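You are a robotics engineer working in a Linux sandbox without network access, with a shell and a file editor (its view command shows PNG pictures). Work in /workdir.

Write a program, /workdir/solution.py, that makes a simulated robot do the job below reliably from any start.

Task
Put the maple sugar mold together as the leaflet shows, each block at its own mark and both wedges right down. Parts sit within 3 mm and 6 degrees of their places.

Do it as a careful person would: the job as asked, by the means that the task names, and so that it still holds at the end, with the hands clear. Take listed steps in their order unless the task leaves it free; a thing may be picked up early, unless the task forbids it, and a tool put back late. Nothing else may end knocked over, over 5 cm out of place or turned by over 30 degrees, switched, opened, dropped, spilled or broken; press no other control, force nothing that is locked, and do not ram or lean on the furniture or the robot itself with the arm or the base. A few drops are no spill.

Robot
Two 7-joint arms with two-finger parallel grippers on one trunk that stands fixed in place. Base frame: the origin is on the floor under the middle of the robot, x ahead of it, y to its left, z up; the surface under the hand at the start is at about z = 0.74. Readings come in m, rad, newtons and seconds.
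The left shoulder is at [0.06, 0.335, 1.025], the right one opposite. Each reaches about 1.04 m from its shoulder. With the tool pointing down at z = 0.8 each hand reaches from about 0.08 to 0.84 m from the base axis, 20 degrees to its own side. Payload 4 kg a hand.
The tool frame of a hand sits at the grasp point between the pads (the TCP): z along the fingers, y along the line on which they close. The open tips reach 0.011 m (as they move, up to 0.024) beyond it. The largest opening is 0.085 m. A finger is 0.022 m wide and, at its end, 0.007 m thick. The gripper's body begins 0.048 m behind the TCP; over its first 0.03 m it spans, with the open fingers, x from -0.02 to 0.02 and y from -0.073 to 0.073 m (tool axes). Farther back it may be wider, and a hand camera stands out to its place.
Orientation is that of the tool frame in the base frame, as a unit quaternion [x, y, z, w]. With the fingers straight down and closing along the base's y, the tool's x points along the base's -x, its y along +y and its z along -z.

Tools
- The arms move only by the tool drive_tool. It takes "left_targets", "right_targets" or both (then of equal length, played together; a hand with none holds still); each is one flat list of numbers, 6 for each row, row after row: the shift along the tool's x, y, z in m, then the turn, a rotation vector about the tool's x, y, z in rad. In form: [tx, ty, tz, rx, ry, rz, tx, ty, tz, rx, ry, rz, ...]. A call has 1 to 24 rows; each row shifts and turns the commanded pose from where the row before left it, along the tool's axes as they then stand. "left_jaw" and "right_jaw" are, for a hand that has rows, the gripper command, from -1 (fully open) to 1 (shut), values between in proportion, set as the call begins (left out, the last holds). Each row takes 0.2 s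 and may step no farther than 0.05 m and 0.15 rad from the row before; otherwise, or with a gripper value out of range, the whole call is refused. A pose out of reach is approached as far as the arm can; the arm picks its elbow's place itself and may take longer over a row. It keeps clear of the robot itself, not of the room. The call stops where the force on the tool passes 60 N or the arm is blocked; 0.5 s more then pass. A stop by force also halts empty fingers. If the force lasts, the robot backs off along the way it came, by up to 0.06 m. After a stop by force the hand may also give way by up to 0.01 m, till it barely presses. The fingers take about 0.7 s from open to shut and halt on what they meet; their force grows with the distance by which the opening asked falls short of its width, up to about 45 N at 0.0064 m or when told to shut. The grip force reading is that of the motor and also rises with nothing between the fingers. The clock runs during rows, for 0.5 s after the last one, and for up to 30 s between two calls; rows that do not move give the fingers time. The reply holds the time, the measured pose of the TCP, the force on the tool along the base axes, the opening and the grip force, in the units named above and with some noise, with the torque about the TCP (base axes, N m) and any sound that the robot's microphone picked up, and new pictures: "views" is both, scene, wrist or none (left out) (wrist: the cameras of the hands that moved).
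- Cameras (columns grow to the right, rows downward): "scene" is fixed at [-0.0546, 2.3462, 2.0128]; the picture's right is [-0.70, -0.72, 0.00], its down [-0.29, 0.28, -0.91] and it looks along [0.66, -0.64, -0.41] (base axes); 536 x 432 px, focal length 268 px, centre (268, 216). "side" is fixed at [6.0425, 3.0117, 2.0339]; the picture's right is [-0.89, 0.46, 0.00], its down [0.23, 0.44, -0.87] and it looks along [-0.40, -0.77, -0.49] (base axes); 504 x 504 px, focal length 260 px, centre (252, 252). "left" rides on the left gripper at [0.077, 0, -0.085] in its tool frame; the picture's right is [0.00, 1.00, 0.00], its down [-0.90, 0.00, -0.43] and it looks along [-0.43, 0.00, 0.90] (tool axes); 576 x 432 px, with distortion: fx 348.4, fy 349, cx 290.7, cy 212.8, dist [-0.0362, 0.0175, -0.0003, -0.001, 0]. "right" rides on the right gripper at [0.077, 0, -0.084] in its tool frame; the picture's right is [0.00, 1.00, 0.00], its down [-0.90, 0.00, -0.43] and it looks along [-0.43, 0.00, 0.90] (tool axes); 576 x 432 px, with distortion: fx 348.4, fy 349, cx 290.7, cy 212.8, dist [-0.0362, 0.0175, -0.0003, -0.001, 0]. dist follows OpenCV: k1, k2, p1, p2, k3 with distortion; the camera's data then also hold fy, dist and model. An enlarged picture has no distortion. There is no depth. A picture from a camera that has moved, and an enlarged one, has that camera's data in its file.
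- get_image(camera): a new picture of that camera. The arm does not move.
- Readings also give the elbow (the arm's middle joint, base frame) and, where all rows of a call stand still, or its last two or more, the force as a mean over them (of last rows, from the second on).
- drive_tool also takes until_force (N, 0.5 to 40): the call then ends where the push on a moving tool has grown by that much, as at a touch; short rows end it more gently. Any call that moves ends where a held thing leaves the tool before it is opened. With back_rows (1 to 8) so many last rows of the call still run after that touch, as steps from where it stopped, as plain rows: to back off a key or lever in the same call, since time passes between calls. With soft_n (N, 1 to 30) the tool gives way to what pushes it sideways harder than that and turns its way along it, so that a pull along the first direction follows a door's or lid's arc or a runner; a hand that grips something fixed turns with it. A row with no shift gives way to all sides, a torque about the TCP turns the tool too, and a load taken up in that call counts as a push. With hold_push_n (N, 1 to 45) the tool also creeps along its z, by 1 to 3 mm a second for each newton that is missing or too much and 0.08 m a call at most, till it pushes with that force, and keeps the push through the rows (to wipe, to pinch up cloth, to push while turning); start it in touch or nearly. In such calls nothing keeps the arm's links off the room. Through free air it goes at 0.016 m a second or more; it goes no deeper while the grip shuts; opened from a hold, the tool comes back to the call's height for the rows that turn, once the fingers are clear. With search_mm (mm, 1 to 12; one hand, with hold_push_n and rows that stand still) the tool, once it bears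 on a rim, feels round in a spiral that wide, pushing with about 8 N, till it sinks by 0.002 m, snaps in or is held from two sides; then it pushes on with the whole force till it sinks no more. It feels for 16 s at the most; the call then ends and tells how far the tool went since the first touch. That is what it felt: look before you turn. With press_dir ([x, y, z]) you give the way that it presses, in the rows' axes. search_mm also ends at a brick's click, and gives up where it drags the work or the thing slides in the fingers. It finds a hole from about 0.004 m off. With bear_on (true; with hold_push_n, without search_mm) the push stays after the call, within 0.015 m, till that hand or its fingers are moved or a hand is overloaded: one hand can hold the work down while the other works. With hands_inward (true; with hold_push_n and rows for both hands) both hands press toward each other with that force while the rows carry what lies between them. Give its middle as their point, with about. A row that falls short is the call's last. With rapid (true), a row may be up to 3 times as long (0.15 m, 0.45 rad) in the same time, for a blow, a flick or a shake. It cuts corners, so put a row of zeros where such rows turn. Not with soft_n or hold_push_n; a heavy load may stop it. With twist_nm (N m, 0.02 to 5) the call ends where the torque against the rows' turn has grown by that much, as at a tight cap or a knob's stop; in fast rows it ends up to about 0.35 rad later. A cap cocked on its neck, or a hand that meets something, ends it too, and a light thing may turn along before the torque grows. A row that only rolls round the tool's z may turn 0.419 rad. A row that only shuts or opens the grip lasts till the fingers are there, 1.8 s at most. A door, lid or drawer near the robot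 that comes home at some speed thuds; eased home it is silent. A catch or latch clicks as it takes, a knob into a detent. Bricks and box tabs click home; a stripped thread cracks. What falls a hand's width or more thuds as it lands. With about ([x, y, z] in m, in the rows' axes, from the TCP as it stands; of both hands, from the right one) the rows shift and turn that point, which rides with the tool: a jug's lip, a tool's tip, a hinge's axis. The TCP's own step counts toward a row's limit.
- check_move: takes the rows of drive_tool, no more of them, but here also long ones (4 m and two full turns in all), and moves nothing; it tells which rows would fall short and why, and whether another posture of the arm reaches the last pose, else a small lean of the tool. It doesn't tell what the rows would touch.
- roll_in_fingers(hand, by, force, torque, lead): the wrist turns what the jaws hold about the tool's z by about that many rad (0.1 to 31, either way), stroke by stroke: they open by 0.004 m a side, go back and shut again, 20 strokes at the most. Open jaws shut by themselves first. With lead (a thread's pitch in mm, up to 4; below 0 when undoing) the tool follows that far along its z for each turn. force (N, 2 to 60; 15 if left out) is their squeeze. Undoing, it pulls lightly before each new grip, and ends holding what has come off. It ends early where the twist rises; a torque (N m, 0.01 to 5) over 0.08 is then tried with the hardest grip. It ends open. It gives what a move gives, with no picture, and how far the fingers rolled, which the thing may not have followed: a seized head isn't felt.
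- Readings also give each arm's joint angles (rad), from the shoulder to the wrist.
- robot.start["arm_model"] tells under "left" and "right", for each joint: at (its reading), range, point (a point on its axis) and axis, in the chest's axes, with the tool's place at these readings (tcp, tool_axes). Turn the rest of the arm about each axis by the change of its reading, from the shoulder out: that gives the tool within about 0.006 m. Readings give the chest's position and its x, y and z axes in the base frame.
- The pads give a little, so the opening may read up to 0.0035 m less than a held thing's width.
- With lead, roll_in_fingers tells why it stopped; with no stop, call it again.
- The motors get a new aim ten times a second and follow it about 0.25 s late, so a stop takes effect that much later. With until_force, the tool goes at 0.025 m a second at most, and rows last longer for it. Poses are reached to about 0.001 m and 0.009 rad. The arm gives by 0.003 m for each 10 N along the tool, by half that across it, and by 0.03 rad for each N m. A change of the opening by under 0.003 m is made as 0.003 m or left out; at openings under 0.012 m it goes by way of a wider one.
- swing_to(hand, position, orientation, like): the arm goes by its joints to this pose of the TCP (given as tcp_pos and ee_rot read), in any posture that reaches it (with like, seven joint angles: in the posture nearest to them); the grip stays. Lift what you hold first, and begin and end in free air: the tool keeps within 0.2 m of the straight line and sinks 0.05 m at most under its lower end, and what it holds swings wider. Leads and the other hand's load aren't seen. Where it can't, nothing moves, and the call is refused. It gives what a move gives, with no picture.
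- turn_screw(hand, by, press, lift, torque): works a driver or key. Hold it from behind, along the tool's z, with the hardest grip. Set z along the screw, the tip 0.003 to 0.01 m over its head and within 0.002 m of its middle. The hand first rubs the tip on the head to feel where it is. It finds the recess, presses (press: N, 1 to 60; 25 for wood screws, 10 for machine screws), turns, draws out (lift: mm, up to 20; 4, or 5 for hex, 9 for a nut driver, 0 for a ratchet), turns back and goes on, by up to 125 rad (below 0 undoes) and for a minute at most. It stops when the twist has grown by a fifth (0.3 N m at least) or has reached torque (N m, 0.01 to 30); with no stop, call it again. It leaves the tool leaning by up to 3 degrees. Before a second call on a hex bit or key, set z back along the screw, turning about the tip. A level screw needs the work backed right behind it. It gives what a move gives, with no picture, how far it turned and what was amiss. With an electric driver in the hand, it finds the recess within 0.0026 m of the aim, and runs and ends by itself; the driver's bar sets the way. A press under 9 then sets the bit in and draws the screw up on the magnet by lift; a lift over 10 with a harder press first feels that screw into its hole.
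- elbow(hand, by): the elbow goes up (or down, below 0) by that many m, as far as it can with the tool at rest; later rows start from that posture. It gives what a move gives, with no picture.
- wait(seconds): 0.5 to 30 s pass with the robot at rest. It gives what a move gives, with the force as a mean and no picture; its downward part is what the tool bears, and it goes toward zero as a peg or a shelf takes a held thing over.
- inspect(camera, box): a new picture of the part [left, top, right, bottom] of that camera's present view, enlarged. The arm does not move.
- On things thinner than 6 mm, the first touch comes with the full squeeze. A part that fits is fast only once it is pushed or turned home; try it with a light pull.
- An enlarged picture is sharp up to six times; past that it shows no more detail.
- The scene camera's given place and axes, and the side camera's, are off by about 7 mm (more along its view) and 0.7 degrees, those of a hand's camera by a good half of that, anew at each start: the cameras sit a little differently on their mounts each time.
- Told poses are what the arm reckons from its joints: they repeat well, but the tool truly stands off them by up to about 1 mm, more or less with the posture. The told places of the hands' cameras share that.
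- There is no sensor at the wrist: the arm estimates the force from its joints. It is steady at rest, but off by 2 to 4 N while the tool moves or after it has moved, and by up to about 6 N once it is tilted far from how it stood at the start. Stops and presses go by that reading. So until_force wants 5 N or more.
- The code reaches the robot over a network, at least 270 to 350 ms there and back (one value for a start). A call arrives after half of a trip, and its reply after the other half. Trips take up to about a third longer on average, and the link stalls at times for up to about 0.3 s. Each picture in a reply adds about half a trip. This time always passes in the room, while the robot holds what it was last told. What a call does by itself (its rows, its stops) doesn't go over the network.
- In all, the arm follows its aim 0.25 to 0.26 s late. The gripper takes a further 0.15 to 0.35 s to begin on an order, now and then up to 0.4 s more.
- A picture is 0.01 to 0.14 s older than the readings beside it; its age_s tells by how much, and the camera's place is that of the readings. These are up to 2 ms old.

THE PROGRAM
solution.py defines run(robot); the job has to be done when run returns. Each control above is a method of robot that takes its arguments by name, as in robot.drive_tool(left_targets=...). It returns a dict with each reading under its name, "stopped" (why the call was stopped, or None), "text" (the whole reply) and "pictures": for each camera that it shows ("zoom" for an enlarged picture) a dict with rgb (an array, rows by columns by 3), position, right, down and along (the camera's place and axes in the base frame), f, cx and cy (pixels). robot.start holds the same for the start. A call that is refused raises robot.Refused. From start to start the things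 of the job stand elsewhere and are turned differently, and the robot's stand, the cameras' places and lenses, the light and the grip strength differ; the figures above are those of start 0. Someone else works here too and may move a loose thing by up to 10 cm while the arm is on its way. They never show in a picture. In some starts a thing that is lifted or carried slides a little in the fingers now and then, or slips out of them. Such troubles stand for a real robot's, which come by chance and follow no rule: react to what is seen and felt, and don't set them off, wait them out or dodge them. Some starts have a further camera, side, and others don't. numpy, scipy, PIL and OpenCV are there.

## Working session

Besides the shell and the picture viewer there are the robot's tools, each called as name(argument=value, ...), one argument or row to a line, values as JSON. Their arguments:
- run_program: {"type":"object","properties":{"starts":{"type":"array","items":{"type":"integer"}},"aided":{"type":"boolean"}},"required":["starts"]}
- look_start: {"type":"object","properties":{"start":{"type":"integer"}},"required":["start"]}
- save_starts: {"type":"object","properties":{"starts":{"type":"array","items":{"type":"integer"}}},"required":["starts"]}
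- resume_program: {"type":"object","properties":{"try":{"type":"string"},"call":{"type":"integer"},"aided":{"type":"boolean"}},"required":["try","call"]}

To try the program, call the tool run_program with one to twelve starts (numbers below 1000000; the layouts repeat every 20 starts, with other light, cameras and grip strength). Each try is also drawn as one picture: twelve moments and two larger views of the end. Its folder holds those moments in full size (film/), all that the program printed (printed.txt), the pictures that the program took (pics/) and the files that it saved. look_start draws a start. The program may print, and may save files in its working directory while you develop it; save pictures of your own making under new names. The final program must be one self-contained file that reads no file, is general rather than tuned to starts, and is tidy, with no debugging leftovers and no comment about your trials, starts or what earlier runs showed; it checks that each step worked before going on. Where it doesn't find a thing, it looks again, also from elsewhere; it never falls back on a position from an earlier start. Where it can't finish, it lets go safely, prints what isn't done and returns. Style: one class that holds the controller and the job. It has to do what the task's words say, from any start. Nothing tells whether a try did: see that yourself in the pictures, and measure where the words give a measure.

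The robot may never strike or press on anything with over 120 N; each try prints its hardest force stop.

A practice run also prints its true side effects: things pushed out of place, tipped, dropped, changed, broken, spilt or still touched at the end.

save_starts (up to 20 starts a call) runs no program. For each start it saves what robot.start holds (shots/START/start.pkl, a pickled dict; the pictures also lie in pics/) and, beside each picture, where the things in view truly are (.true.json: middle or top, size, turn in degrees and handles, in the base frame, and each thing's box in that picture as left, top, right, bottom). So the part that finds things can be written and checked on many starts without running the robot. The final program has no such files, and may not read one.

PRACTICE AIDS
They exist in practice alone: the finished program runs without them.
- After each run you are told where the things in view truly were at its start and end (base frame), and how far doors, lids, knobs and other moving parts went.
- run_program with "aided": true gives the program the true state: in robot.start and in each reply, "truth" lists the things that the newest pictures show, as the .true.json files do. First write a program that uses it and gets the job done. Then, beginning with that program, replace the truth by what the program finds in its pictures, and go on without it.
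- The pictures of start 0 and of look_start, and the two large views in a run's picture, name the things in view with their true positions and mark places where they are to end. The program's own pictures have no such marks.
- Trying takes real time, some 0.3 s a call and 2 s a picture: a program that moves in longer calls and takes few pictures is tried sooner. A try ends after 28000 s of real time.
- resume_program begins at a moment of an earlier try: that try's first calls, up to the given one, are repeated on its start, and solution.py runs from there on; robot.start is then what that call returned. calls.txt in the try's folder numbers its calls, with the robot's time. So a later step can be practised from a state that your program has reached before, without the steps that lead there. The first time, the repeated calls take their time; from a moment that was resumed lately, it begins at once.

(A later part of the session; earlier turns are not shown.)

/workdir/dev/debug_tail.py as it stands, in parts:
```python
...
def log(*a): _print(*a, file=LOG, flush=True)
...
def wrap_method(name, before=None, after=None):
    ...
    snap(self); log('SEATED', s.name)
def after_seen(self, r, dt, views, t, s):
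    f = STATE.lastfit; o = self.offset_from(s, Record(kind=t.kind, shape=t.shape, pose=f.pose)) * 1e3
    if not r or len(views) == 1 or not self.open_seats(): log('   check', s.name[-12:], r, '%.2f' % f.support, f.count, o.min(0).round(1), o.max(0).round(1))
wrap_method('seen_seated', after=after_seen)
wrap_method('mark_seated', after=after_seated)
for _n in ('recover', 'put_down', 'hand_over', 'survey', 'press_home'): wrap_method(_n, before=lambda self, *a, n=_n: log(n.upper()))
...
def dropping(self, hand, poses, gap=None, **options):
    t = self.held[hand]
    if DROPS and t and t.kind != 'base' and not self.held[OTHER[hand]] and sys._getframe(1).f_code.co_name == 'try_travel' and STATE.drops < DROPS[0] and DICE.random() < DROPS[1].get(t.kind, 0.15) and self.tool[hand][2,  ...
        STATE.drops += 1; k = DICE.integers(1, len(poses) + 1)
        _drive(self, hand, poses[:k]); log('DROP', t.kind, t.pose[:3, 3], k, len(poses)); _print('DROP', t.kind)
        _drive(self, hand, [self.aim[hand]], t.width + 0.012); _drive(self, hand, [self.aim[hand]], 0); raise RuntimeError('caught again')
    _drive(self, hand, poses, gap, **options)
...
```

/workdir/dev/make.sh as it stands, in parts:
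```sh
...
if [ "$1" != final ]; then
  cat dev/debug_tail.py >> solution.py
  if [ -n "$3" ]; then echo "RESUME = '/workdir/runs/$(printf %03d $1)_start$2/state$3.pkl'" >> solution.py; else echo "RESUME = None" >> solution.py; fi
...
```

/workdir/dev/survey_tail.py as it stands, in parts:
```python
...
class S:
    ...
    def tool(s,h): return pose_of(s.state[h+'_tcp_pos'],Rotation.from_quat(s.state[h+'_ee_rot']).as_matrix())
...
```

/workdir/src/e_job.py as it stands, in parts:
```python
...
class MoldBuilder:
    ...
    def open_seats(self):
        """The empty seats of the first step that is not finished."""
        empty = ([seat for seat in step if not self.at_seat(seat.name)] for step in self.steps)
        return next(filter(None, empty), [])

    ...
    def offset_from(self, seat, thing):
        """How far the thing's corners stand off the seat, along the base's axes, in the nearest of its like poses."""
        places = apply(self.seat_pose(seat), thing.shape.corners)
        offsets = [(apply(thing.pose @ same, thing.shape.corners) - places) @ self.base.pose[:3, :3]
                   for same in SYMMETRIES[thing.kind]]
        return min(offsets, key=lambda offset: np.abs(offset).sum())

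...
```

```bash
cd /workdir && cat src/d_search.py; (OMP_NUM_THREADS=1 nohup python dev/refind.py src 2 > /tmp/refind_new.txt 2>&1 &)
```

```text
# ---------------------------------------------------------------- finding things by colour and bulk

# Colours relative to the green table: log(red / green), log(green / blue), log(brightness).
# Each entry is the mean, the spread, and how the first two go together.
COLOURS = {
    'table': ((0.01, 0.0, -0.1), (0.04, 0.025, 0.4), 0.0),
    'board': ((0.12, -0.19, 0.2), (0.025, 0.025, 0.4), 0.4),
    'paper': ((0.24, -0.11, 0.65), (0.02, 0.018, 0.2), 0.3),
    'wood': ((0.40, 0.21, 0.42), (0.06, 0.07, 0.28), 0.7),
    'side': ((0.62, 0.09, -0.16), (0.12, 0.12, 0.5), 0.88),
    'yoke': ((0.41, 0.02, -0.45), (0.06, 0.07, 0.5), 0.8),
    'wedge': ((0.24, -0.04, 0.55), (0.05, 0.06, 0.3), 0.75),
    'tree': ((-0.11, 0.29, -0.04), (0.08, 0.07, 0.3), 0.0),
    'heart': ((1.03, -0.02, 0.06), (0.17, 0.08, 0.3), 0.0),
    'star': ((0.42, 0.84, 0.35), (0.07, 0.26, 0.3), 0.3),
}
PAINT = {'base': ['wood'], 'divider': ['wood'], 'frame board': ['board'], 'print board': ['board'],
         'leaflet': ['paper'], **{kind: [kind] for kind in ('side', 'yoke', 'wedge', 'table')},
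         **{kind: ['wood', kind] for kind in MARKS}, 'mold': ['wood', 'side', 'yoke', *MARKS]}
CELL = np.array([0.004, 0.004, 0.006])


def colour_shares(image):
    """For each colour class, how likely each pixel is to show it."""
    light = np.log(image + 4)
    green = (light[..., 1] - light[..., [0, 2]].max(2) > 0.08) & (image[..., 1] > 30)
    light -= np.median(light[green], 0) if green.any() else 0
    tone = np.dstack([light[..., 0] - light[..., 1], light[..., 1] - light[..., 2], light.mean(2)])
    odds = {}
    for name, (mean, spread, bond) in COLOURS.items():
        u, v, w = np.moveaxis((tone - np.float32(mean)) / np.float32(spread), 2, 0)
        distance = (u * u - 2 * bond * u * v + v * v) / (1 - bond ** 2) + w * w
        odds[name] = (1 + distance / 8) ** -6 * float(np.prod(spread) * np.sqrt(1 - bond ** 2)) ** -0.5
    total = sum(odds.values()) + 0.02
    return {name: value / total for name, value in odds.items()}


def hand_mask(view):
    mask = np.zeros(view.image.shape[:2], np.uint8)
    for shape, pose in view.hand_bodies:
        for solid in shape.solids:
            outline = cv2.convexHull(np.clip(project(view, apply(pose, solid)), -1e4, 1e4).astype(np.int32))
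            cv2.fillConvexPoly(mask, outline, 1)
    return cv2.dilate(mask, np.ones((9, 9))) > 0


def colour_space(views, low, high, headroom=0.0):
    """A grid of cells between two corners, and the pixel on which each cell falls in each view.

    Loose things are sought with their lowest points up to the headroom above the grid's floor.
    """
    cells = np.stack(np.meshgrid(*map(np.arange, low, high, CELL), indexing='ij'), -1).astype(np.float32)
    sights = []
    for view in views:
        pixels = project(view, cells.reshape(-1, 3))
        seen = np.flatnonzero(in_frame(view, pixels))
        flat = np.rint(pixels[seen]).astype(np.int32) @ np.int32([1, view.image.shape[1]])
        free = ~hand_mask(view).ravel()[flat]
        view.shares = view.shares or colour_shares(view.image)
        sights.append((view.shares, seen[free].astype(np.int32), flat[free]))
    return Record(low=np.array(low), size=cells.shape[:3], sights=sights, headroom=headroom, evidence={})


def evidence_for(space, kind):
    """How well the views agree that each cell has this kind's colour."""
    if kind in space.evidence:
        return space.evidence[kind]
    total, count = np.zeros((2, np.prod(space.size)), np.float32)
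    for shares, seen, flat in space.sights:
        share = sum(shares[name] for name in PAINT[kind])
        if kind in FITTINGS:
            share = share + 0.6 * (1 - sum(shares[name] for name in {'table', 'board', *PAINT[kind]}))
        total[seen] += np.log(0.15 + 0.85 * share).ravel()[flat]
        count[seen] += 1
    space.evidence = {kind: np.exp((total - 0.3) / (count + 0.2)).reshape(space.size)}
    return space.evidence[kind]


def table_outline(views, height):
    """The convex hull of the large patches of the table's colour."""
    space = colour_space(views, (0.1, -0.9, height), (1.1, 0.9, height + MM))
    _, labels, stats, _ = cv2.connectedComponentsWithStats(np.uint8(evidence_for(space, 'table')[..., 0] > 0.6))
    cells = np.argwhere(np.isin(labels, 1 + np.flatnonzero(stats[1:, cv2.CC_STAT_AREA] > 1500)))
    if not len(cells):
        raise RuntimeError('the table is not to be seen')
    return ConvexHull(space.low[:2] + cells * CELL[:2])


def likely_poses(space, shape, resting, tilt, others, most):
    """Poses at which the shape fills cells of its colour and leaves those around it free.

    It rests this way up, give or take the tilt.
    """
    evidence, rng = evidence_for(space, shape.kind), np.random.default_rng(0)
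    corners = apply(resting, shape.corners)
    low, high = corners.min(0), corners.max(0)
    radius = np.linalg.norm((high - low)[:2]) / 2
    inner = rng.uniform(low, np.minimum(high, [1, 1, low[2] + 0.06]), (12000, 3))
    shell = inner + unit(rng.normal(size=inner.shape) * [1, 1, 0]) * (0.009 + 0.13 * radius)
    depth, gap = (clearance(shape.faces, apply(inverse(resting), points)) for points in (inner, shell))
    inner, shell = (points[(depth < -MM) & (gap > 0.003)][:100] for points in (inner, shell))
    anchor = inner[np.linalg.norm(inner - inner.mean(0), axis=1).argmin()]
    offsets = np.vstack([inner, shell]) - anchor
    weights = np.repeat([1, -0.7], len(inner)) / len(inner)

    def rotation(trials):
        return Rotation.from_euler('ZYX', trials[..., 3:]).as_matrix()

    def score(trials):
        points = offsets @ rotation(trials).transpose(0, 2, 1) + trials[:, None, :3]
        index = np.clip((points - space.low) / CELL + 0.5, 0, np.subtract(space.size, 1)).astype(np.int32)
        return evidence[tuple(np.moveaxis(index, 2, 0))] @ weights

    lowest = space.low[2] + anchor[2] - low[2]
    highest = lowest + (0 if shape.kind in FLAT else space.headroom)
    anchors = space.low + np.argwhere(evidence > 0.45) * CELL
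    anchors = rng.permutation(anchors[(anchors[:, 2] > lowest - 0.004) & (anchors[:, 2] < highest + 0.004)])[:6000]
    for other, pose in others:
        anchors = anchors[clearance(other.faces, apply(inverse(pose), anchors)) > 0.002]
    if not len(anchors):
        return []
    trials = np.c_[anchors[rng.integers(len(anchors), size=40000)], rng.uniform(-np.pi, np.pi, 40000),
                   rng.uniform(-tilt, tilt, (40000, 2))]
    trials = trials[np.argsort(-np.concatenate([score(batch) for batch in np.split(trials, 40)]))[:4000]]
    found, freedom = [], [1, 1, 0.4 + tilt, 1 / radius, tilt / radius, tilt / radius]
    while len(trials) and len(found) < 2 * most:
        best = trials[0]
        near = np.linalg.norm(trials[:, :2] - best[:2], axis=1) < 0.012 + 0.15 * radius
        trials = trials[~(near & (np.cos(trials[:, 3] - best[3]) > 0.85))]
        for step in np.repeat((0.008, 0.005, 0.003, 0.002), 4 if tilt else 1):
            around = np.vstack([best, best + rng.normal(size=(120, 6)) * step * freedom])
            around[:, 2] = np.clip(around[:, 2], lowest, highest)
            best = around[score(around).argmax()]
        if not any(np.linalg.norm(best[:2] - known[:2]) < 0.01 and np.cos(best[3] - known[3]) > 0.95
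                   for _, known in found):
            found.append((score(best[None])[0], best))
    found.sort(key=lambda entry: -entry[0])
    return [pose_of(best[:3], rotation(best)) @ shift(*-anchor) @ resting for _, best in found[:most]]


def look_alikes(shape, pose):
    """The turns after which the shape, as it lies, has nearly the same outline."""
    turns = [('z', 2)] * (shape.kind not in ('wedge', 'divider', 'leaflet'))
    if shape.kind in (*MARKS, 'print board'):
        turns += [('z', 1), ('z', 3)]
    if pose[2, 2] < 0.7:
        turns += [('x', 2), ('y', 2)] + [('x', 1), ('x', 3)] * (shape.kind == 'divider')
    return [shift(*shape.middle) @ turn(axis, quarters * np.pi / 2) @ shift(*-shape.middle) for axis, quarters in turns]


def turned_right(views, shape, fit, others):
    """The fit, or that of a look-alike turn which the pictures bear out clearly better, and that turn.

    Creases that find an edge count for a fit and the others against it, so a feature tells at either end.
    """
    trials = [(fit, np.eye(4))] + [(fit_pose(views, shape, fit.pose @ twin, [0.002] * 3 + [0.02] * 3, others), twin)
                                   for twin in look_alikes(shape, fit.pose)]
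    return max(trials, key=lambda trial: trial[0].count * (trial[0].support - 0.5) + 6 * (trial[0] is fit))


def share_in_view(view, shape, pose):
    points = apply(pose, shape.points[::len(shape.points) // 30])
    return (in_frame(view, project(view, points)) & unobstructed(view, points, view.hand_bodies)).mean()


def best_views(views, shape, pose, most):
    """The views that show the most of the shape, and from nearest."""
    worth = [share_in_view(view, shape, pose) / np.linalg.norm(view.camera[:3, 3] - pose[:3, 3]) for view in views]
    return [views[index] for index in np.argsort(worth)[::-1][:most]]


def colour_match(views, shape, pose, others):
    """How well the pictures show the shape's colours where this pose would put them."""
    kind = shape.kind
    points = np.random.default_rng(0).uniform(shape.low, shape.high, (600, 3))
    patches = [(points[clearance(shape.faces, points) < -MM][:100], PAINT[kind])]
    if kind in MARKS and pose[2, 2] > 0.7:
        points = box(np.arange(-20, 21, 2), np.arange(-20, 21, 2), [19])
        outline = motif(kind)[:, :2].astype(np.float32)
        depth = np.array([cv2.pointPolygonTest(outline, point[:2], True) for point in points])
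        patches += [(points[depth > 1] * MM, [kind]), (points[(depth < -2.5) & (depth > -8)] * MM, ['wood'])]
    match = 1.0
    for points, names in patches:
        points, shares = apply(pose, points), [0.0]
        for view in views:
            pixels = project(view, points)
            seen = in_frame(view, pixels) & unobstructed(view, points, [*view.hand_bodies, *others])
            columns, rows = np.rint(pixels[seen]).astype(int).T
            shares.extend(sum(view.shares[name][rows, columns] for name in names))
        match = min(match, np.mean(shares))
    return match


def best_fit(views, shape, guess, others):
    """The best of the fits from a rough guess: level, tilted or turned round. Its merit also counts the colours.

    The bare base is sought before the cameras are calibrated, when views still disagree, and so in one view.
    """
    radius = np.linalg.norm(shape.high - shape.low) / 2
    views = best_views(views, shape, guess, 1 if shape.kind == 'base' else 4)

    def attempt(start, slack, tilt, yaw):
        fit = fit_pose(views, shape, start, [slack, slack, 0.004, tilt, tilt, yaw], others)
        match = colour_match(views, shape, fit.pose, others)
        fit.merit = fit.support * min(match + 0.1, 1) ** 0.3 * min(fit.count / 150, 1) ** 0.5 - 0.1 * tilt
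        return fit

    tilts = (0.005,) if shape.kind in FLAT else (0.01, min(0.006 / radius, 0.2))
    fits = [attempt(guess, 0.004 + 0.03 * radius, tilt, 0.02 + 0.007 / radius) for tilt in tilts]
    best = max(fits, key=lambda fit: fit.merit)
    if best.support > 0.4:
        fits += [attempt(best.pose @ twin, 0.002, 0.02, 0.03) for twin in (np.eye(4), *look_alikes(shape, best.pose))]
    return max(fits, key=lambda fit: fit.merit)


def could_rest(shape, pose, others, floor):
    """Whether a thing at this pose bears on something and cuts into nothing. Wedges and dividers stand in racks."""
    racked = shape.kind in ('wedge', 'divider') and pose[2, 2] > 0.9
    boards = [body for body in others if 'board' in body[0].kind and not racked]
    solid = [body for body in others if 'board' not in body[0].kind]
    borne = apply(pose, shape.corners)[:, 2].min() < floor + 0.025 or room_around(shape, pose, others) < 0.005
    return borne and room_around(shape, pose, solid) > -0.0025 and room_around(shape, pose, boards) > -0.005


def find(views, space, shape, wanted, others, hints=()):
    """Poses of up to so many things of this shape: upright, else lying on a face, else leaning on something.

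    The hints are poses that are tried as well, for places where the colours would not give the thing away.
    """
    flat, hinted = shape.kind in FLAT, (best_fit(views, shape, hint, others) for hint in hints)
    found = [fit for fit in hinted if fit.merit > 0.68]
    rounds = [(RESTINGS[:1], 0, 6 + 3 * wanted), (RESTINGS[1:], 0, 4), (RESTINGS, 45 * DEG, 6)]
    for restings, tilt, most in rounds[:1] if flat else rounds:
        known = others + [(shape, fit.pose) for fit in found if fit.merit > 0.75]
        guesses = [pose for resting in restings for pose in likely_poses(space, shape, resting, tilt, known, most)]
        fits, found = found + [best_fit(views, shape, guess, known) for guess in guesses], []
        for fit in sorted(fits, key=lambda fit: -fit.merit - 0.05 * np.abs(fit.pose[2, :3]).max() ** 8):
            if fit.merit > (0.5 if flat else 0.6) and len(found) < wanted:
                if could_rest(shape, fit.pose, others + [(shape, other.pose) for other in found], space.low[2]):
                    found.append(fit)
        if len(found) == wanted and min(fit.merit for fit in found) > 0.75:
            break
    return [fit.pose for fit in found]


def calibrate(views, base, height):
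    """The twist for each hand's camera mount, and the base's pose, with which all views of the base agree best."""
    fits = [(view, fit_pose([view], SHAPES['base'], base, [0.008] * 3 + [0.015] * 3)) for view in views]
    fits = [(view, fit) for view, fit in fits if fit.support > 0.55 and fit.count > 150]
    wobble = np.diag([0.0005] * 3 + [0.0012] * 3) ** 2
    level = raised(levelled(base), height - base[2, 3])

    def misfits(values):
        twists, pose = dict(zip(HANDS, values.reshape(3, 6))), nudged(level, values[12:])
        result = [values[:12] / np.tile([0.005] * 3 + [0.008] * 3, 2), values[12:] / [1, 1, 0.001, 0.001, 0.001, 1]]
        for view, fit in fits:
            camera = view.tool @ nudged(inverse(view.tool) @ view.camera, twists[view.hand])
            error = twist_between(pose, camera @ inverse(view.camera) @ fit.pose)
            result.append(np.linalg.solve(np.linalg.cholesky(4 * np.linalg.inv(fit.information) + wobble), error))
        return np.concatenate(result)

    values = least_squares(misfits, np.zeros(18), x_scale=0.001, loss='soft_l1', f_scale=2).x
    return dict(zip(HANDS, values.reshape(3, 6))), nudged(level, values[12:])
```

```bash
cd /workdir && python - <<'E'
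f='dev/debug_tail.py'; s=open(f).read()
a=s.index('def after_seen(self'); b=s.index("wrap_method('mark_seated'")
s=s[:a]+'''def after_fit_in_seat(self, f, dt, views, t, s):
    o = self.offset_from(s, Record(kind=t.kind, shape=t.shape, pose=f.pose)) * 1e3
    if f.support < 0.62 or np.abs(o).max() > 4 or len(views) == 1 or not self.open_seats(): log('   check', s.name[-12:], '%.2f' % f.support, f.count, o.min(0).round(1), o.max(0).round(1))
wrap_method('fit_in_seat', after=after_fit_in_seat)
wrap_method('left_its_seat', after=lambda self, r, dt, views, t: r and log('   STRAY', t.seat.name))
'''+s[b:]
s=s.replace("self.tool[hand][2, 3] < 0.9 and poses[-1][2, 3] < 0.9","self.tool[hand][2, 3] < 0.95 and poses[-1][2, 3] < 0.95")
open(f,'w').write(s)
E
dev/make.sh 27 118 508; cat src/b_parts.py; cat /tmp/refind_new.txt
```

```text
1974 solution.py


# ---------------------------------------------------------------- the kit (millimetres, origins at the foot)

PLATE = 18                      # height of the base's plate
MIDLINE = 3.5                   # the mold's middle, across the base
PINS = [(x, MIDLINE + y) for x in (-113, 113) for y in (-37, 37)]
MARKS = {'tree': -58, 'heart': 0, 'star': 58}
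BOARD = 11                      # height of the boards on which the parts wait


def motif(name, scale=1.0, at=(0, 0, 16)):
    """Outline of a block's picture."""
    if name == 'tree':
        half = np.array([(0, 19), (7, 7.7), (3.6, 7.7), (10.8, -2.5), (5.5, -2.5), (14, -13), (2.2, -13), (2.2, -19)])
        outline = np.vstack([half, half[:0:-1] * (-1, 1)])
    elif name == 'star':
        angles = np.arange(10) * np.pi / 5
        outline = np.c_[np.sin(angles), np.cos(angles)] * np.tile([19.5, 8.7], 5)[:, None] - (0, 1.5)
    else:
        t = np.arange(24) * np.pi / 12
        height = 13 * np.cos(t) - 5 * np.cos(2 * t) - 2 * np.cos(3 * t) - np.cos(4 * t)
        outline = 1.08 * np.c_[16 * np.sin(t) ** 3, height + 2.4]
    return np.c_[outline * scale, np.zeros(len(outline))] + at


def base_shape():
    studs = [bevelled(span(x, 20), span(MIDLINE, 20), (0, PLATE + 7), 1) for x in MARKS.values()]
    studs.append(bevelled(span(-87, 8), span(MIDLINE, 64.5), (0, 63), 1))
    studs = [np.maximum(stud, (-999, -999, PLATE)) for stud in studs]
    pins = [np.vstack([ring(x, y, PLATE + z, r, 12) for z, r in ((0, 4), (13, 4), (17, 2))]) for x, y in PINS]
    marks = [motif(name, 0.47, (x, -56, PLATE)) for name, x in MARKS.items()]
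    return make_shape('base', [box(span(0, 285.3), span(0, 137.4), (2, PLATE))], studs + pins, marks)


def side_shape():
    lands = np.reshape([-101.3, *(edge for x in (-87, -29, 29, 87) for edge in span(x, 9.3)), 101.3], (5, 2))
    solids = [box(span(0, 202.6), (-9, 4), (0, 45))] + [box(xs, (4, 9), (0, 45)) for xs in lands]
    for end in (-1, 1):
        solids += [box((101.3 * end, 124.7 * end), (-9, 9), (0, 39)), box((124.7 * end, 135 * end), (-9, 9), (0, 45))]
    return make_shape('side', solids, outlines=[ring(x, 0, 39, 4.7) for x in (-113, 113)])


def yoke_shape():
    across = span(0, 22)
    legs = [np.vstack([box(across, (51 * end, 63 * end), (6, 26)), box(across, (54 * end, 63 * end), [0])])
            for end in (-1, 1)]
    return make_shape('yoke', [box(across, span(0, 126), (26, 44)), *legs], step=1.5, sanding=0.05,
                      outlines=[rectangle(span(0, 11.3), span(-46.7, 9.5), 44)])


def wedge_shape():
    stem = np.vstack([box(span(0, 10), span(0, 7.9), (12.5, 40)), box(span(0, 10), span(0, 2), [0])])
    return make_shape('wedge', smooth=[stem, bevelled(span(0, 22), span(0, 14), (40, 58), 1.3)], step=1)


def divider_shape():
    slab = np.vstack([box(span(0, 8), span(0, 64.6), (4, 60)), box(span(0, 8), span(0, 58.6), [0])])
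    return make_shape('divider', [slab], step=1.5)


def block_shape(name):
    slab = box(span(0, 48.2), span(0, 54), (0, 16))
    return make_shape(name, [slab], outlines=[motif(name)], relief=3, step=1.5, sanding=0.05)


def board_shape(name, length, width, rack):
    return make_shape(name, [box(span(0, length), span(0, width), (4, BOARD)), box(*rack)], step=4)


def leaflet_shape():
    easel = np.vstack([box(span(0, 420), span(0, 193), [0]), box(span(0, 420), span(0, 2), [265])])
    return make_shape('leaflet', [easel], step=6)


SHAPES = {shape.kind: shape for shape in (
    base_shape(), side_shape(), yoke_shape(), wedge_shape(), divider_shape(), leaflet_shape(), *map(block_shape, MARKS),
    board_shape('frame board', 285, 225, (span(0, 120), span(85, 30), (BOARD, 41))),
    board_shape('print board', 225, 200, (span(0, 150), span(45, 80), (BOARD, 25))),
)}
FITTINGS = ('leaflet', 'frame board', 'print board')
FLAT = ('base', 'mold', *FITTINGS)      # these always stand level on the table
STOCK = {'base': 1, 'leaflet': 1, 'print board': 1, 'frame board': 1, 'side': 2, 'divider': 3,
         'tree': 1, 'heart': 1, 'star': 1, 'wedge': 2, 'yoke': 2}

# Turns that leave a part looking the same.
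SYMMETRIES = {kind: [np.eye(4)] + [turn('z', np.pi)] * (kind in ('wedge', 'divider')) for kind in SHAPES}

# The faces on which a part can rest, upright first.
RESTINGS = [turn(axis, angle * DEG) for axis, angle in zip('yyyxxy', (0, 90, -90, 90, -90, 180))]

# The push in newtons with which a kind goes in, and how far in metres it may seem to stand proud in the hand.
FITS = {'side': (10, 0.003), 'divider': (12, 0.006), 'yoke': (10, 0.0025), 'wedge': (8, 0.002),
        **dict.fromkeys(MARKS, (20, 0.002))}


def make_seat(name, kind, place, gates, mates=(), follow=1.0, reverse=False, release=0):
    """A part's place on the base.

    The gates are the heights above it at which the part enters something, each with a sideways allowance. The mates
    are the seats of the parts that it fits into; across the base, it follows this share of their offset. With a
    release, the part is let go that high and then pressed home.
    """
    return Record(name=name, kind=kind, pose=shift(*np.multiply(place, MM)) @ turn('z', np.pi * reverse),
                  gates=np.multiply(gates, MM), mates=mates, follow=follow, release=release * MM)


def leaflet_steps():
    """The seats, grouped and ordered as in the leaflet."""
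    ends, sides = {'tree-end': -113, 'star-end': 113}, ('marked-edge side', 'plain-edge side')
    return [
        [make_seat(f'{kind} block', kind, (x, MIDLINE, PLATE), [(45, 1.5, 0)] * (kind == 'tree') + [(7, 0, 0)])
         for kind, x in MARKS.items()],
        [make_seat(name, 'side', (0, MIDLINE + 37 * way, PLATE), [(45, 0, way), (17, 0, 0.7 * way)], reverse=way > 0)
         for name, way in zip(sides, (-1, 1))],
        [make_seat(f'divider after the {kind}', 'divider', (x + 29, MIDLINE, PLATE), [(45, 0, 0)], sides)
         for kind, x in MARKS.items()],
        [make_seat(f'{end} yoke', 'yoke', (x, -0.4, PLATE + 13), [(26, 0, 0.7), (6, 0, 0)], sides)
         for end, x in ends.items()],
        # A wedge enters midway between its yoke's leg and the side. Pushed in by the hand, it would tip the yoke.
        [make_seat(f'{end} wedge', 'wedge', (x, -47.1, PLATE + 17), [(40, 0, 0.8), (31.5, 0, 0.5)], [f'{end} yoke'],
                   follow=0.5, release=22) for end, x in ends.items()],
    ]


# ---------------------------------------------------------------- the hand (tool frame)

DOWN = turn('y', np.pi)         # fingers down, camera toward the robot
WIDEST = 0.085


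def tip_depth(gap):
    """How far the fingertips reach beyond the TCP at this opening."""
    return np.sqrt(0.0575 ** 2 - (gap / 2 - 0.0055) ** 2) - 0.033


def pad_solid(face, tip, side, thickness=6.5):
    profile = [(x, tip - z) for x, z in ((11, 37.5), (11, 4), (9.8, 1.2), (7, 0))]
    return np.array([(x * flip, side * y, z) for x, z in profile for flip in (-1, 1) for y in (face, face + thickness)])


def hand_solids(gap):
    """Fingers, links, body, camera and wrist at this opening, in millimetres."""
    face, tip = gap / 2 / MM, tip_depth(gap) / MM
    solids = []
    for side in (-1, 1):
        back = [(6.5, 6), (9.5, 6), (13.5, 13), (13.5, 40), (6.5, 40)]
        links = [(face + 1, tip - 39), (face + 16, tip - 37), (face + 31, tip - 45), (48 + 0.6 * face, -90),
                 (0, -90), (min(face, 12), -50)]
        solids += [pad_solid(face, tip, side),
                   np.array([(x, side * (face + y), tip - z) for y, z in back for x in (-8, 8)]),
                   np.array([(x, side * y, z) for y, z in links for x in (-19, 19)])]
    return solids + [box((-20, 20), (-40, 40), (-70, -48)), box((-52, 40), (-20, 20), (-120, -76)),
                     np.vstack([ring(0, 0, z, 47, 8) for z in (-72, -350)]),
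                     box((40, 102), (-18, 18), (-120, -76)), box((40, 85), (-47, 47), (-170, -125))]


@lru_cache(maxsize=None)
def hand_parts(millimetres):
    solids = hand_solids(millimetres * MM)
    return Record(whole=make_shape('hand', solids, step=5), jaws=make_shape('hand', solids[:7], step=20),
                  unpadded=make_shape('hand', [solids[index] for index in (2, 5, 6, 7, 8, 9, 10)], step=5))


def hand_at(gap):
    """The whole hand, the jaws that its camera sees, and what lies behind the fingers, at this opening."""
    return hand_parts(int(np.clip(round(gap / MM), 0, 85)))


# Where a kind can be gripped: the middle and size of a box, a cost for each axis along which the jaws may close,
# and a cost for each centimetre between the grip and the box's middle.
HANDLES = {
    'base': [((-87, MIDLINE, 42), (8, 64.5, 42), {1: 0, 0: 1}, 0.1)],
    'side': [((0, 0, 22.5), (200, 18, 45), {1: 0, 2: 0.5}, 0.25)],
    'yoke': [((0, 0, 35), (22, 126, 18), {0: 0, 2: 0.5}, 0.1)],
    'wedge': [((0, 0, 49), (22, 14, 18), {0: 0, 1: 1}, 0.5), ((0, 0, 25), (10, 7.9, 24), {0: 0.5, 1: 0.5}, 0.2)],
    'divider': [((0, 0, 30), (8, 64.6, 60), {0: 0, 1: 1, 2: 1}, 0.3)],
    **{kind: [((0, 0, 8), (48.2, 54, 16), {0: 0, 1: 0}, 0.5)] for kind in MARKS},
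}


def grasps_across(middle, size, axis, lever_cost):
    """Tool poses that grip a box across one axis, each with a cost that favours broad, balanced holds."""
    closing = np.eye(3)[axis]
    face = box(*([0] if index == axis else np.arange(0.5, length) - length / 2 for index, length in enumerate(size)))
    for angle in np.arange(0, 360, 15) * DEG:
        approach = cv2.Rodrigues(closing * angle)[0] @ np.roll(closing, 1)
        lateral = np.cross(closing, approach)
        across, along = face @ lateral, face @ approach
        count = int((across.max() - 4) / 6)
        for offset, depth in itertools.product(np.arange(-count, count + 1) * 6, (5, 7, 9, 11, 14, 18, 23)):
            band = np.abs(across - offset) < 10
            tip = along[band].min() + depth
            touched = face[band & (along < tip)]
            if len(touched) >= 45:
                tcp = (middle + offset * lateral + tip * approach) * MM - tip_depth(size[axis] * MM) * approach
                cost = 2.5 * np.exp(-len(touched) / 200) + lever_cost * np.linalg.norm(touched.mean(0)) / 10
                yield from ((pose_of(tcp, np.c_[flip * lateral, flip * closing, approach]), cost) for flip in (1, -1))


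@lru_cache(maxsize=None)
def grasps_for(kind):
    """Tool poses in the part's frame, with the widths gripped and the costs."""
    grasps = [(pose, size[axis] * MM, cost + extra)
              for middle, size, axes, lever_cost in HANDLES[kind] for axis, extra in axes.items()
              for pose, cost in grasps_across(middle, size, axis, lever_cost)]
    poses, widths, costs = map(np.array, zip(*grasps))
    return Record(poses=poses, widths=widths, costs=costs)


def touches_on(shape, pose, rng, count=300):
    """Random tool poses, in the part's frame, at which the shut fingertips stand just over its top as it lies."""
    points = apply(pose, rng.uniform(shape.low, shape.high, (20 * count, 3)))
    points = points[clearance(shape.faces, apply(inverse(pose), points)) < -0.003]
    points = points[points[:, 2] > points[:, 2].max() - 0.004]
    top, poses = apply(pose, shape.corners)[:, 2].max(), []
    for x, y, _ in rng.choice(points, count):
        lean = nudged(turn('z', rng.uniform(-np.pi, np.pi)), np.r_[0, 0, 0, rng.normal(size=2) * 0.2, 0])
        poses.append(inverse(pose) @ shift(x, y, top + 0.008) @ lean @ DOWN @ shift(z=-tip_depth(0)))
    return Record(poses=np.array(poses), widths=np.zeros(count), costs=np.zeros(count))


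# ---------------------------------------------------------------- the arms

HANDS = {'left': 1, 'right': -1}
SHOULDER = {hand: np.array([0.06, 0.335 * way, 1.025]) for hand, way in HANDS.items()}
UPPER_ARM, FOREARM = 0.42, 0.315
WRIST_LENGTH = 0.31             # from the wrist's middle to the TCP
ARM_LENGTH = 0.728              # from the shoulder to the wrist's middle, nearly stretched


def wrist_from(hand, poses):
    """Where the wrist stands from the shoulder for one or many tool poses."""
    return poses[..., :3, 3] - WRIST_LENGTH * poses[..., :3, 2] - SHOULDER[hand]


def heading(poses):
    """How far the tool is turned about the vertical, whatever its lean."""
    return np.arctan2(-poses[..., 1, 0] - poses[..., 0, 1], poses[..., 1, 1] - poses[..., 0, 0])


def bearing(hand, poses):
    wrist = wrist_from(hand, poses)
    return np.arctan2(wrist[..., 1], wrist[..., 0])


def wrist_angles(hand, poses):
    """With the elbow up: the wrist's bend, the sine of its downward part, and the last joint's angle."""
    wrist = wrist_from(hand, poses)
    stretch = np.linalg.norm(wrist, axis=-1, keepdims=True)
    corner = np.arccos(np.clip((stretch ** 2 + FOREARM ** 2 - UPPER_ARM ** 2) / (2 * stretch * FOREARM), -1, 1))
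    pitch, ahead = np.arcsin(wrist[..., 2:] / stretch) - corner, unit(wrist * [1, 1, 0])
    forearm, below = (ahead * np.cos(angle) + UP * np.sin(angle) for angle in (pitch, pitch - np.pi / 2))
    x, y, z = ((poses[..., :3, axis] * forearm).sum(-1) for axis in range(3))
    return np.arccos(np.clip(z, -1, 1)), (poses[..., :3, 2] * below).sum(-1), np.arctan2(-HANDS[hand] * y, x)


def strain(hand, poses):
    """A cost for tool poses: it grows near the arm's limits, and is infinite beyond them."""
    stretch = np.linalg.norm(wrist_from(hand, poses), axis=-1)
    lean = np.arccos(np.clip(-poses[..., 2, 2], -1, 1))
    bend, droop, roll = wrist_angles(hand, poses)
    excesses = ((30, stretch - ARM_LENGTH + 0.03), (20, 0.34 - stretch), (8, bend - 1.75), (4, 0.15 - droop),
                (1.5, np.abs(roll) - 2.35), (4, np.abs(roll) - 2.85))
    cost = (lean / (25 * DEG)) ** 1.5 + sum(weight * np.maximum(excess, 0) for weight, excess in excesses)
    return np.where((stretch < ARM_LENGTH) & (stretch > 0.26), cost, np.inf)


def upright(pose):
    """The tool pose without its lean."""
    return shift(*pose[:3, 3]) @ turn('z', heading(pose)) @ DOWN


def glide(start, end, spin=None, step=0.04, swivel=0.14):
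    """Evenly spaced poses from start (left out) to end, turning about the vertical by spin on the way."""
    spin = wrapped(heading(end) - heading(start)) if spin is None else spin
    rest = twist_between(start, turn('z', -spin) @ end)[3:]
    way = end[:3, 3] - start[:3, 3]
    count = int(np.ceil(max(np.linalg.norm(way) / step, (abs(spin) + np.linalg.norm(rest)) / swivel, 1)))
    return [nudged(nudged(start, np.r_[way, rest] * share), np.r_[0, 0, 0, 0, 0, spin * share])
            for share in np.arange(1, count + 1) / count]


def way_through(corners, spin):
    """Poses from the first corner (left out) through the others, turning by spin on the middle stretch."""
    stretches = list(zip(corners, corners[1:]))
    return [pose for index, (start, end) in enumerate(stretches)
            for pose in glide(start, end, spin if index == len(stretches) // 2 else None)]


def swayed(poses, direction):
    """The poses moved a little to and fro, with which a part slips past a rim that it just misses."""
    return [raised(pose, 0.0011 * np.sin(index * np.pi / 4), direction) for index, pose in enumerate(poses)]


def rows_through(poses):
    """The drive rows that lead from the first pose through the others."""
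    return [twist_between(np.eye(4), inverse(one) @ other) for one, other in zip(poses, poses[1:])]
25 100 69 [] tree 396 -388 747 tilt 6s
25 100 136 [] tree 404 -356 747 tilt 1 7s
```

resume_program(
  try="runs/027_start118",
  call=508,
)

```text
start 118: the program ran to its end; ended at 1303 s after 244 calls; force stops 0; side effects: none; picture: runs/028_start118/film.png
truly, at the start (base frame, m): mold base middle [0.519, -0.066, 0.771], turned 93.0 degrees; tree block middle [0.463, -0.436, 0.76], turned -28.0 degrees; heart block middle [0.489, -0.263, 0.76], turned 118.0 degrees; star block middle [0.495, -0.357, 0.76], turned -93.0 degrees; divider middle [0.6, -0.302, 0.783], turned -93.0 degrees; divider middle [0.598, -0.362, 0.783], turned -93.0 degrees; divider middle [0.595, -0.421, 0.783], turned -93.0 degrees; mold side middle [0.485, 0.25, 0.773], turned -90.0 degrees; yoke middle [0.597, 0.322, 0.773], turned 0.0 degrees; wedge middle [0.66, 0.285, 0.781], turned -90.0 degrees; mold side middle [0.537, 0.25, 0.773], turned 90.0 degrees; yoke middle [0.643, 0.094, 0.768], turned -3.0 degrees; wedge middle [0.66, 0.215, 0.781], turned -90.0 degrees; mold frame board middle [0.575, 0.25, 0.76], turned -90.0 degrees; mold print board middle [0.553, -0.36, 0.752], turned -93.0 degrees; sugar mold leaflet middle [0.837, -0.108, 0.873], turned -94.0 degrees
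truly, at the end (base frame, m): mold base middle [0.409, -0.067, 0.771], turned 92.0 degrees; tree block middle [0.408, -0.124, 0.767], turned 92.0 degrees; heart block middle [0.406, -0.067, 0.767], turned 92.0 degrees; star block middle [0.404, -0.009, 0.767], turned 92.0 degrees; divider middle [0.402, 0.02, 0.788], turned -87.0 degrees; divider middle [0.405, -0.038, 0.788], turned -87.0 degrees; divider middle [0.407, -0.096, 0.788], turned -88.0 degrees; mold side middle [0.443, -0.066, 0.78], turned 92.0 degrees; yoke middle [0.414, -0.18, 0.793], turned 93.0 degrees; wedge middle [0.46, -0.178, 0.804], turned 92.0 degrees; mold side middle [0.369, -0.068, 0.78], turned -88.0 degrees; yoke middle [0.405, 0.045, 0.793], turned 92.0 degrees; wedge middle [0.451, 0.048, 0.804], turned -88.0 degrees; mold print board middle [0.553, -0.36, 0.752], turned -93.0 degrees; battery charger middle [0.46, 0.73, 0.89], turned 90.0 degrees; lamp battery middle [0.63, 0.67, 0.881], turned -86.0 degrees
Setback: the tree-end yoke is out of its seat.
Setback: the star-end wedge does not sit right.
The mold is put together.
seated 12 t 1302.9 cpu 51 rail 0.30 edge 0.55
```

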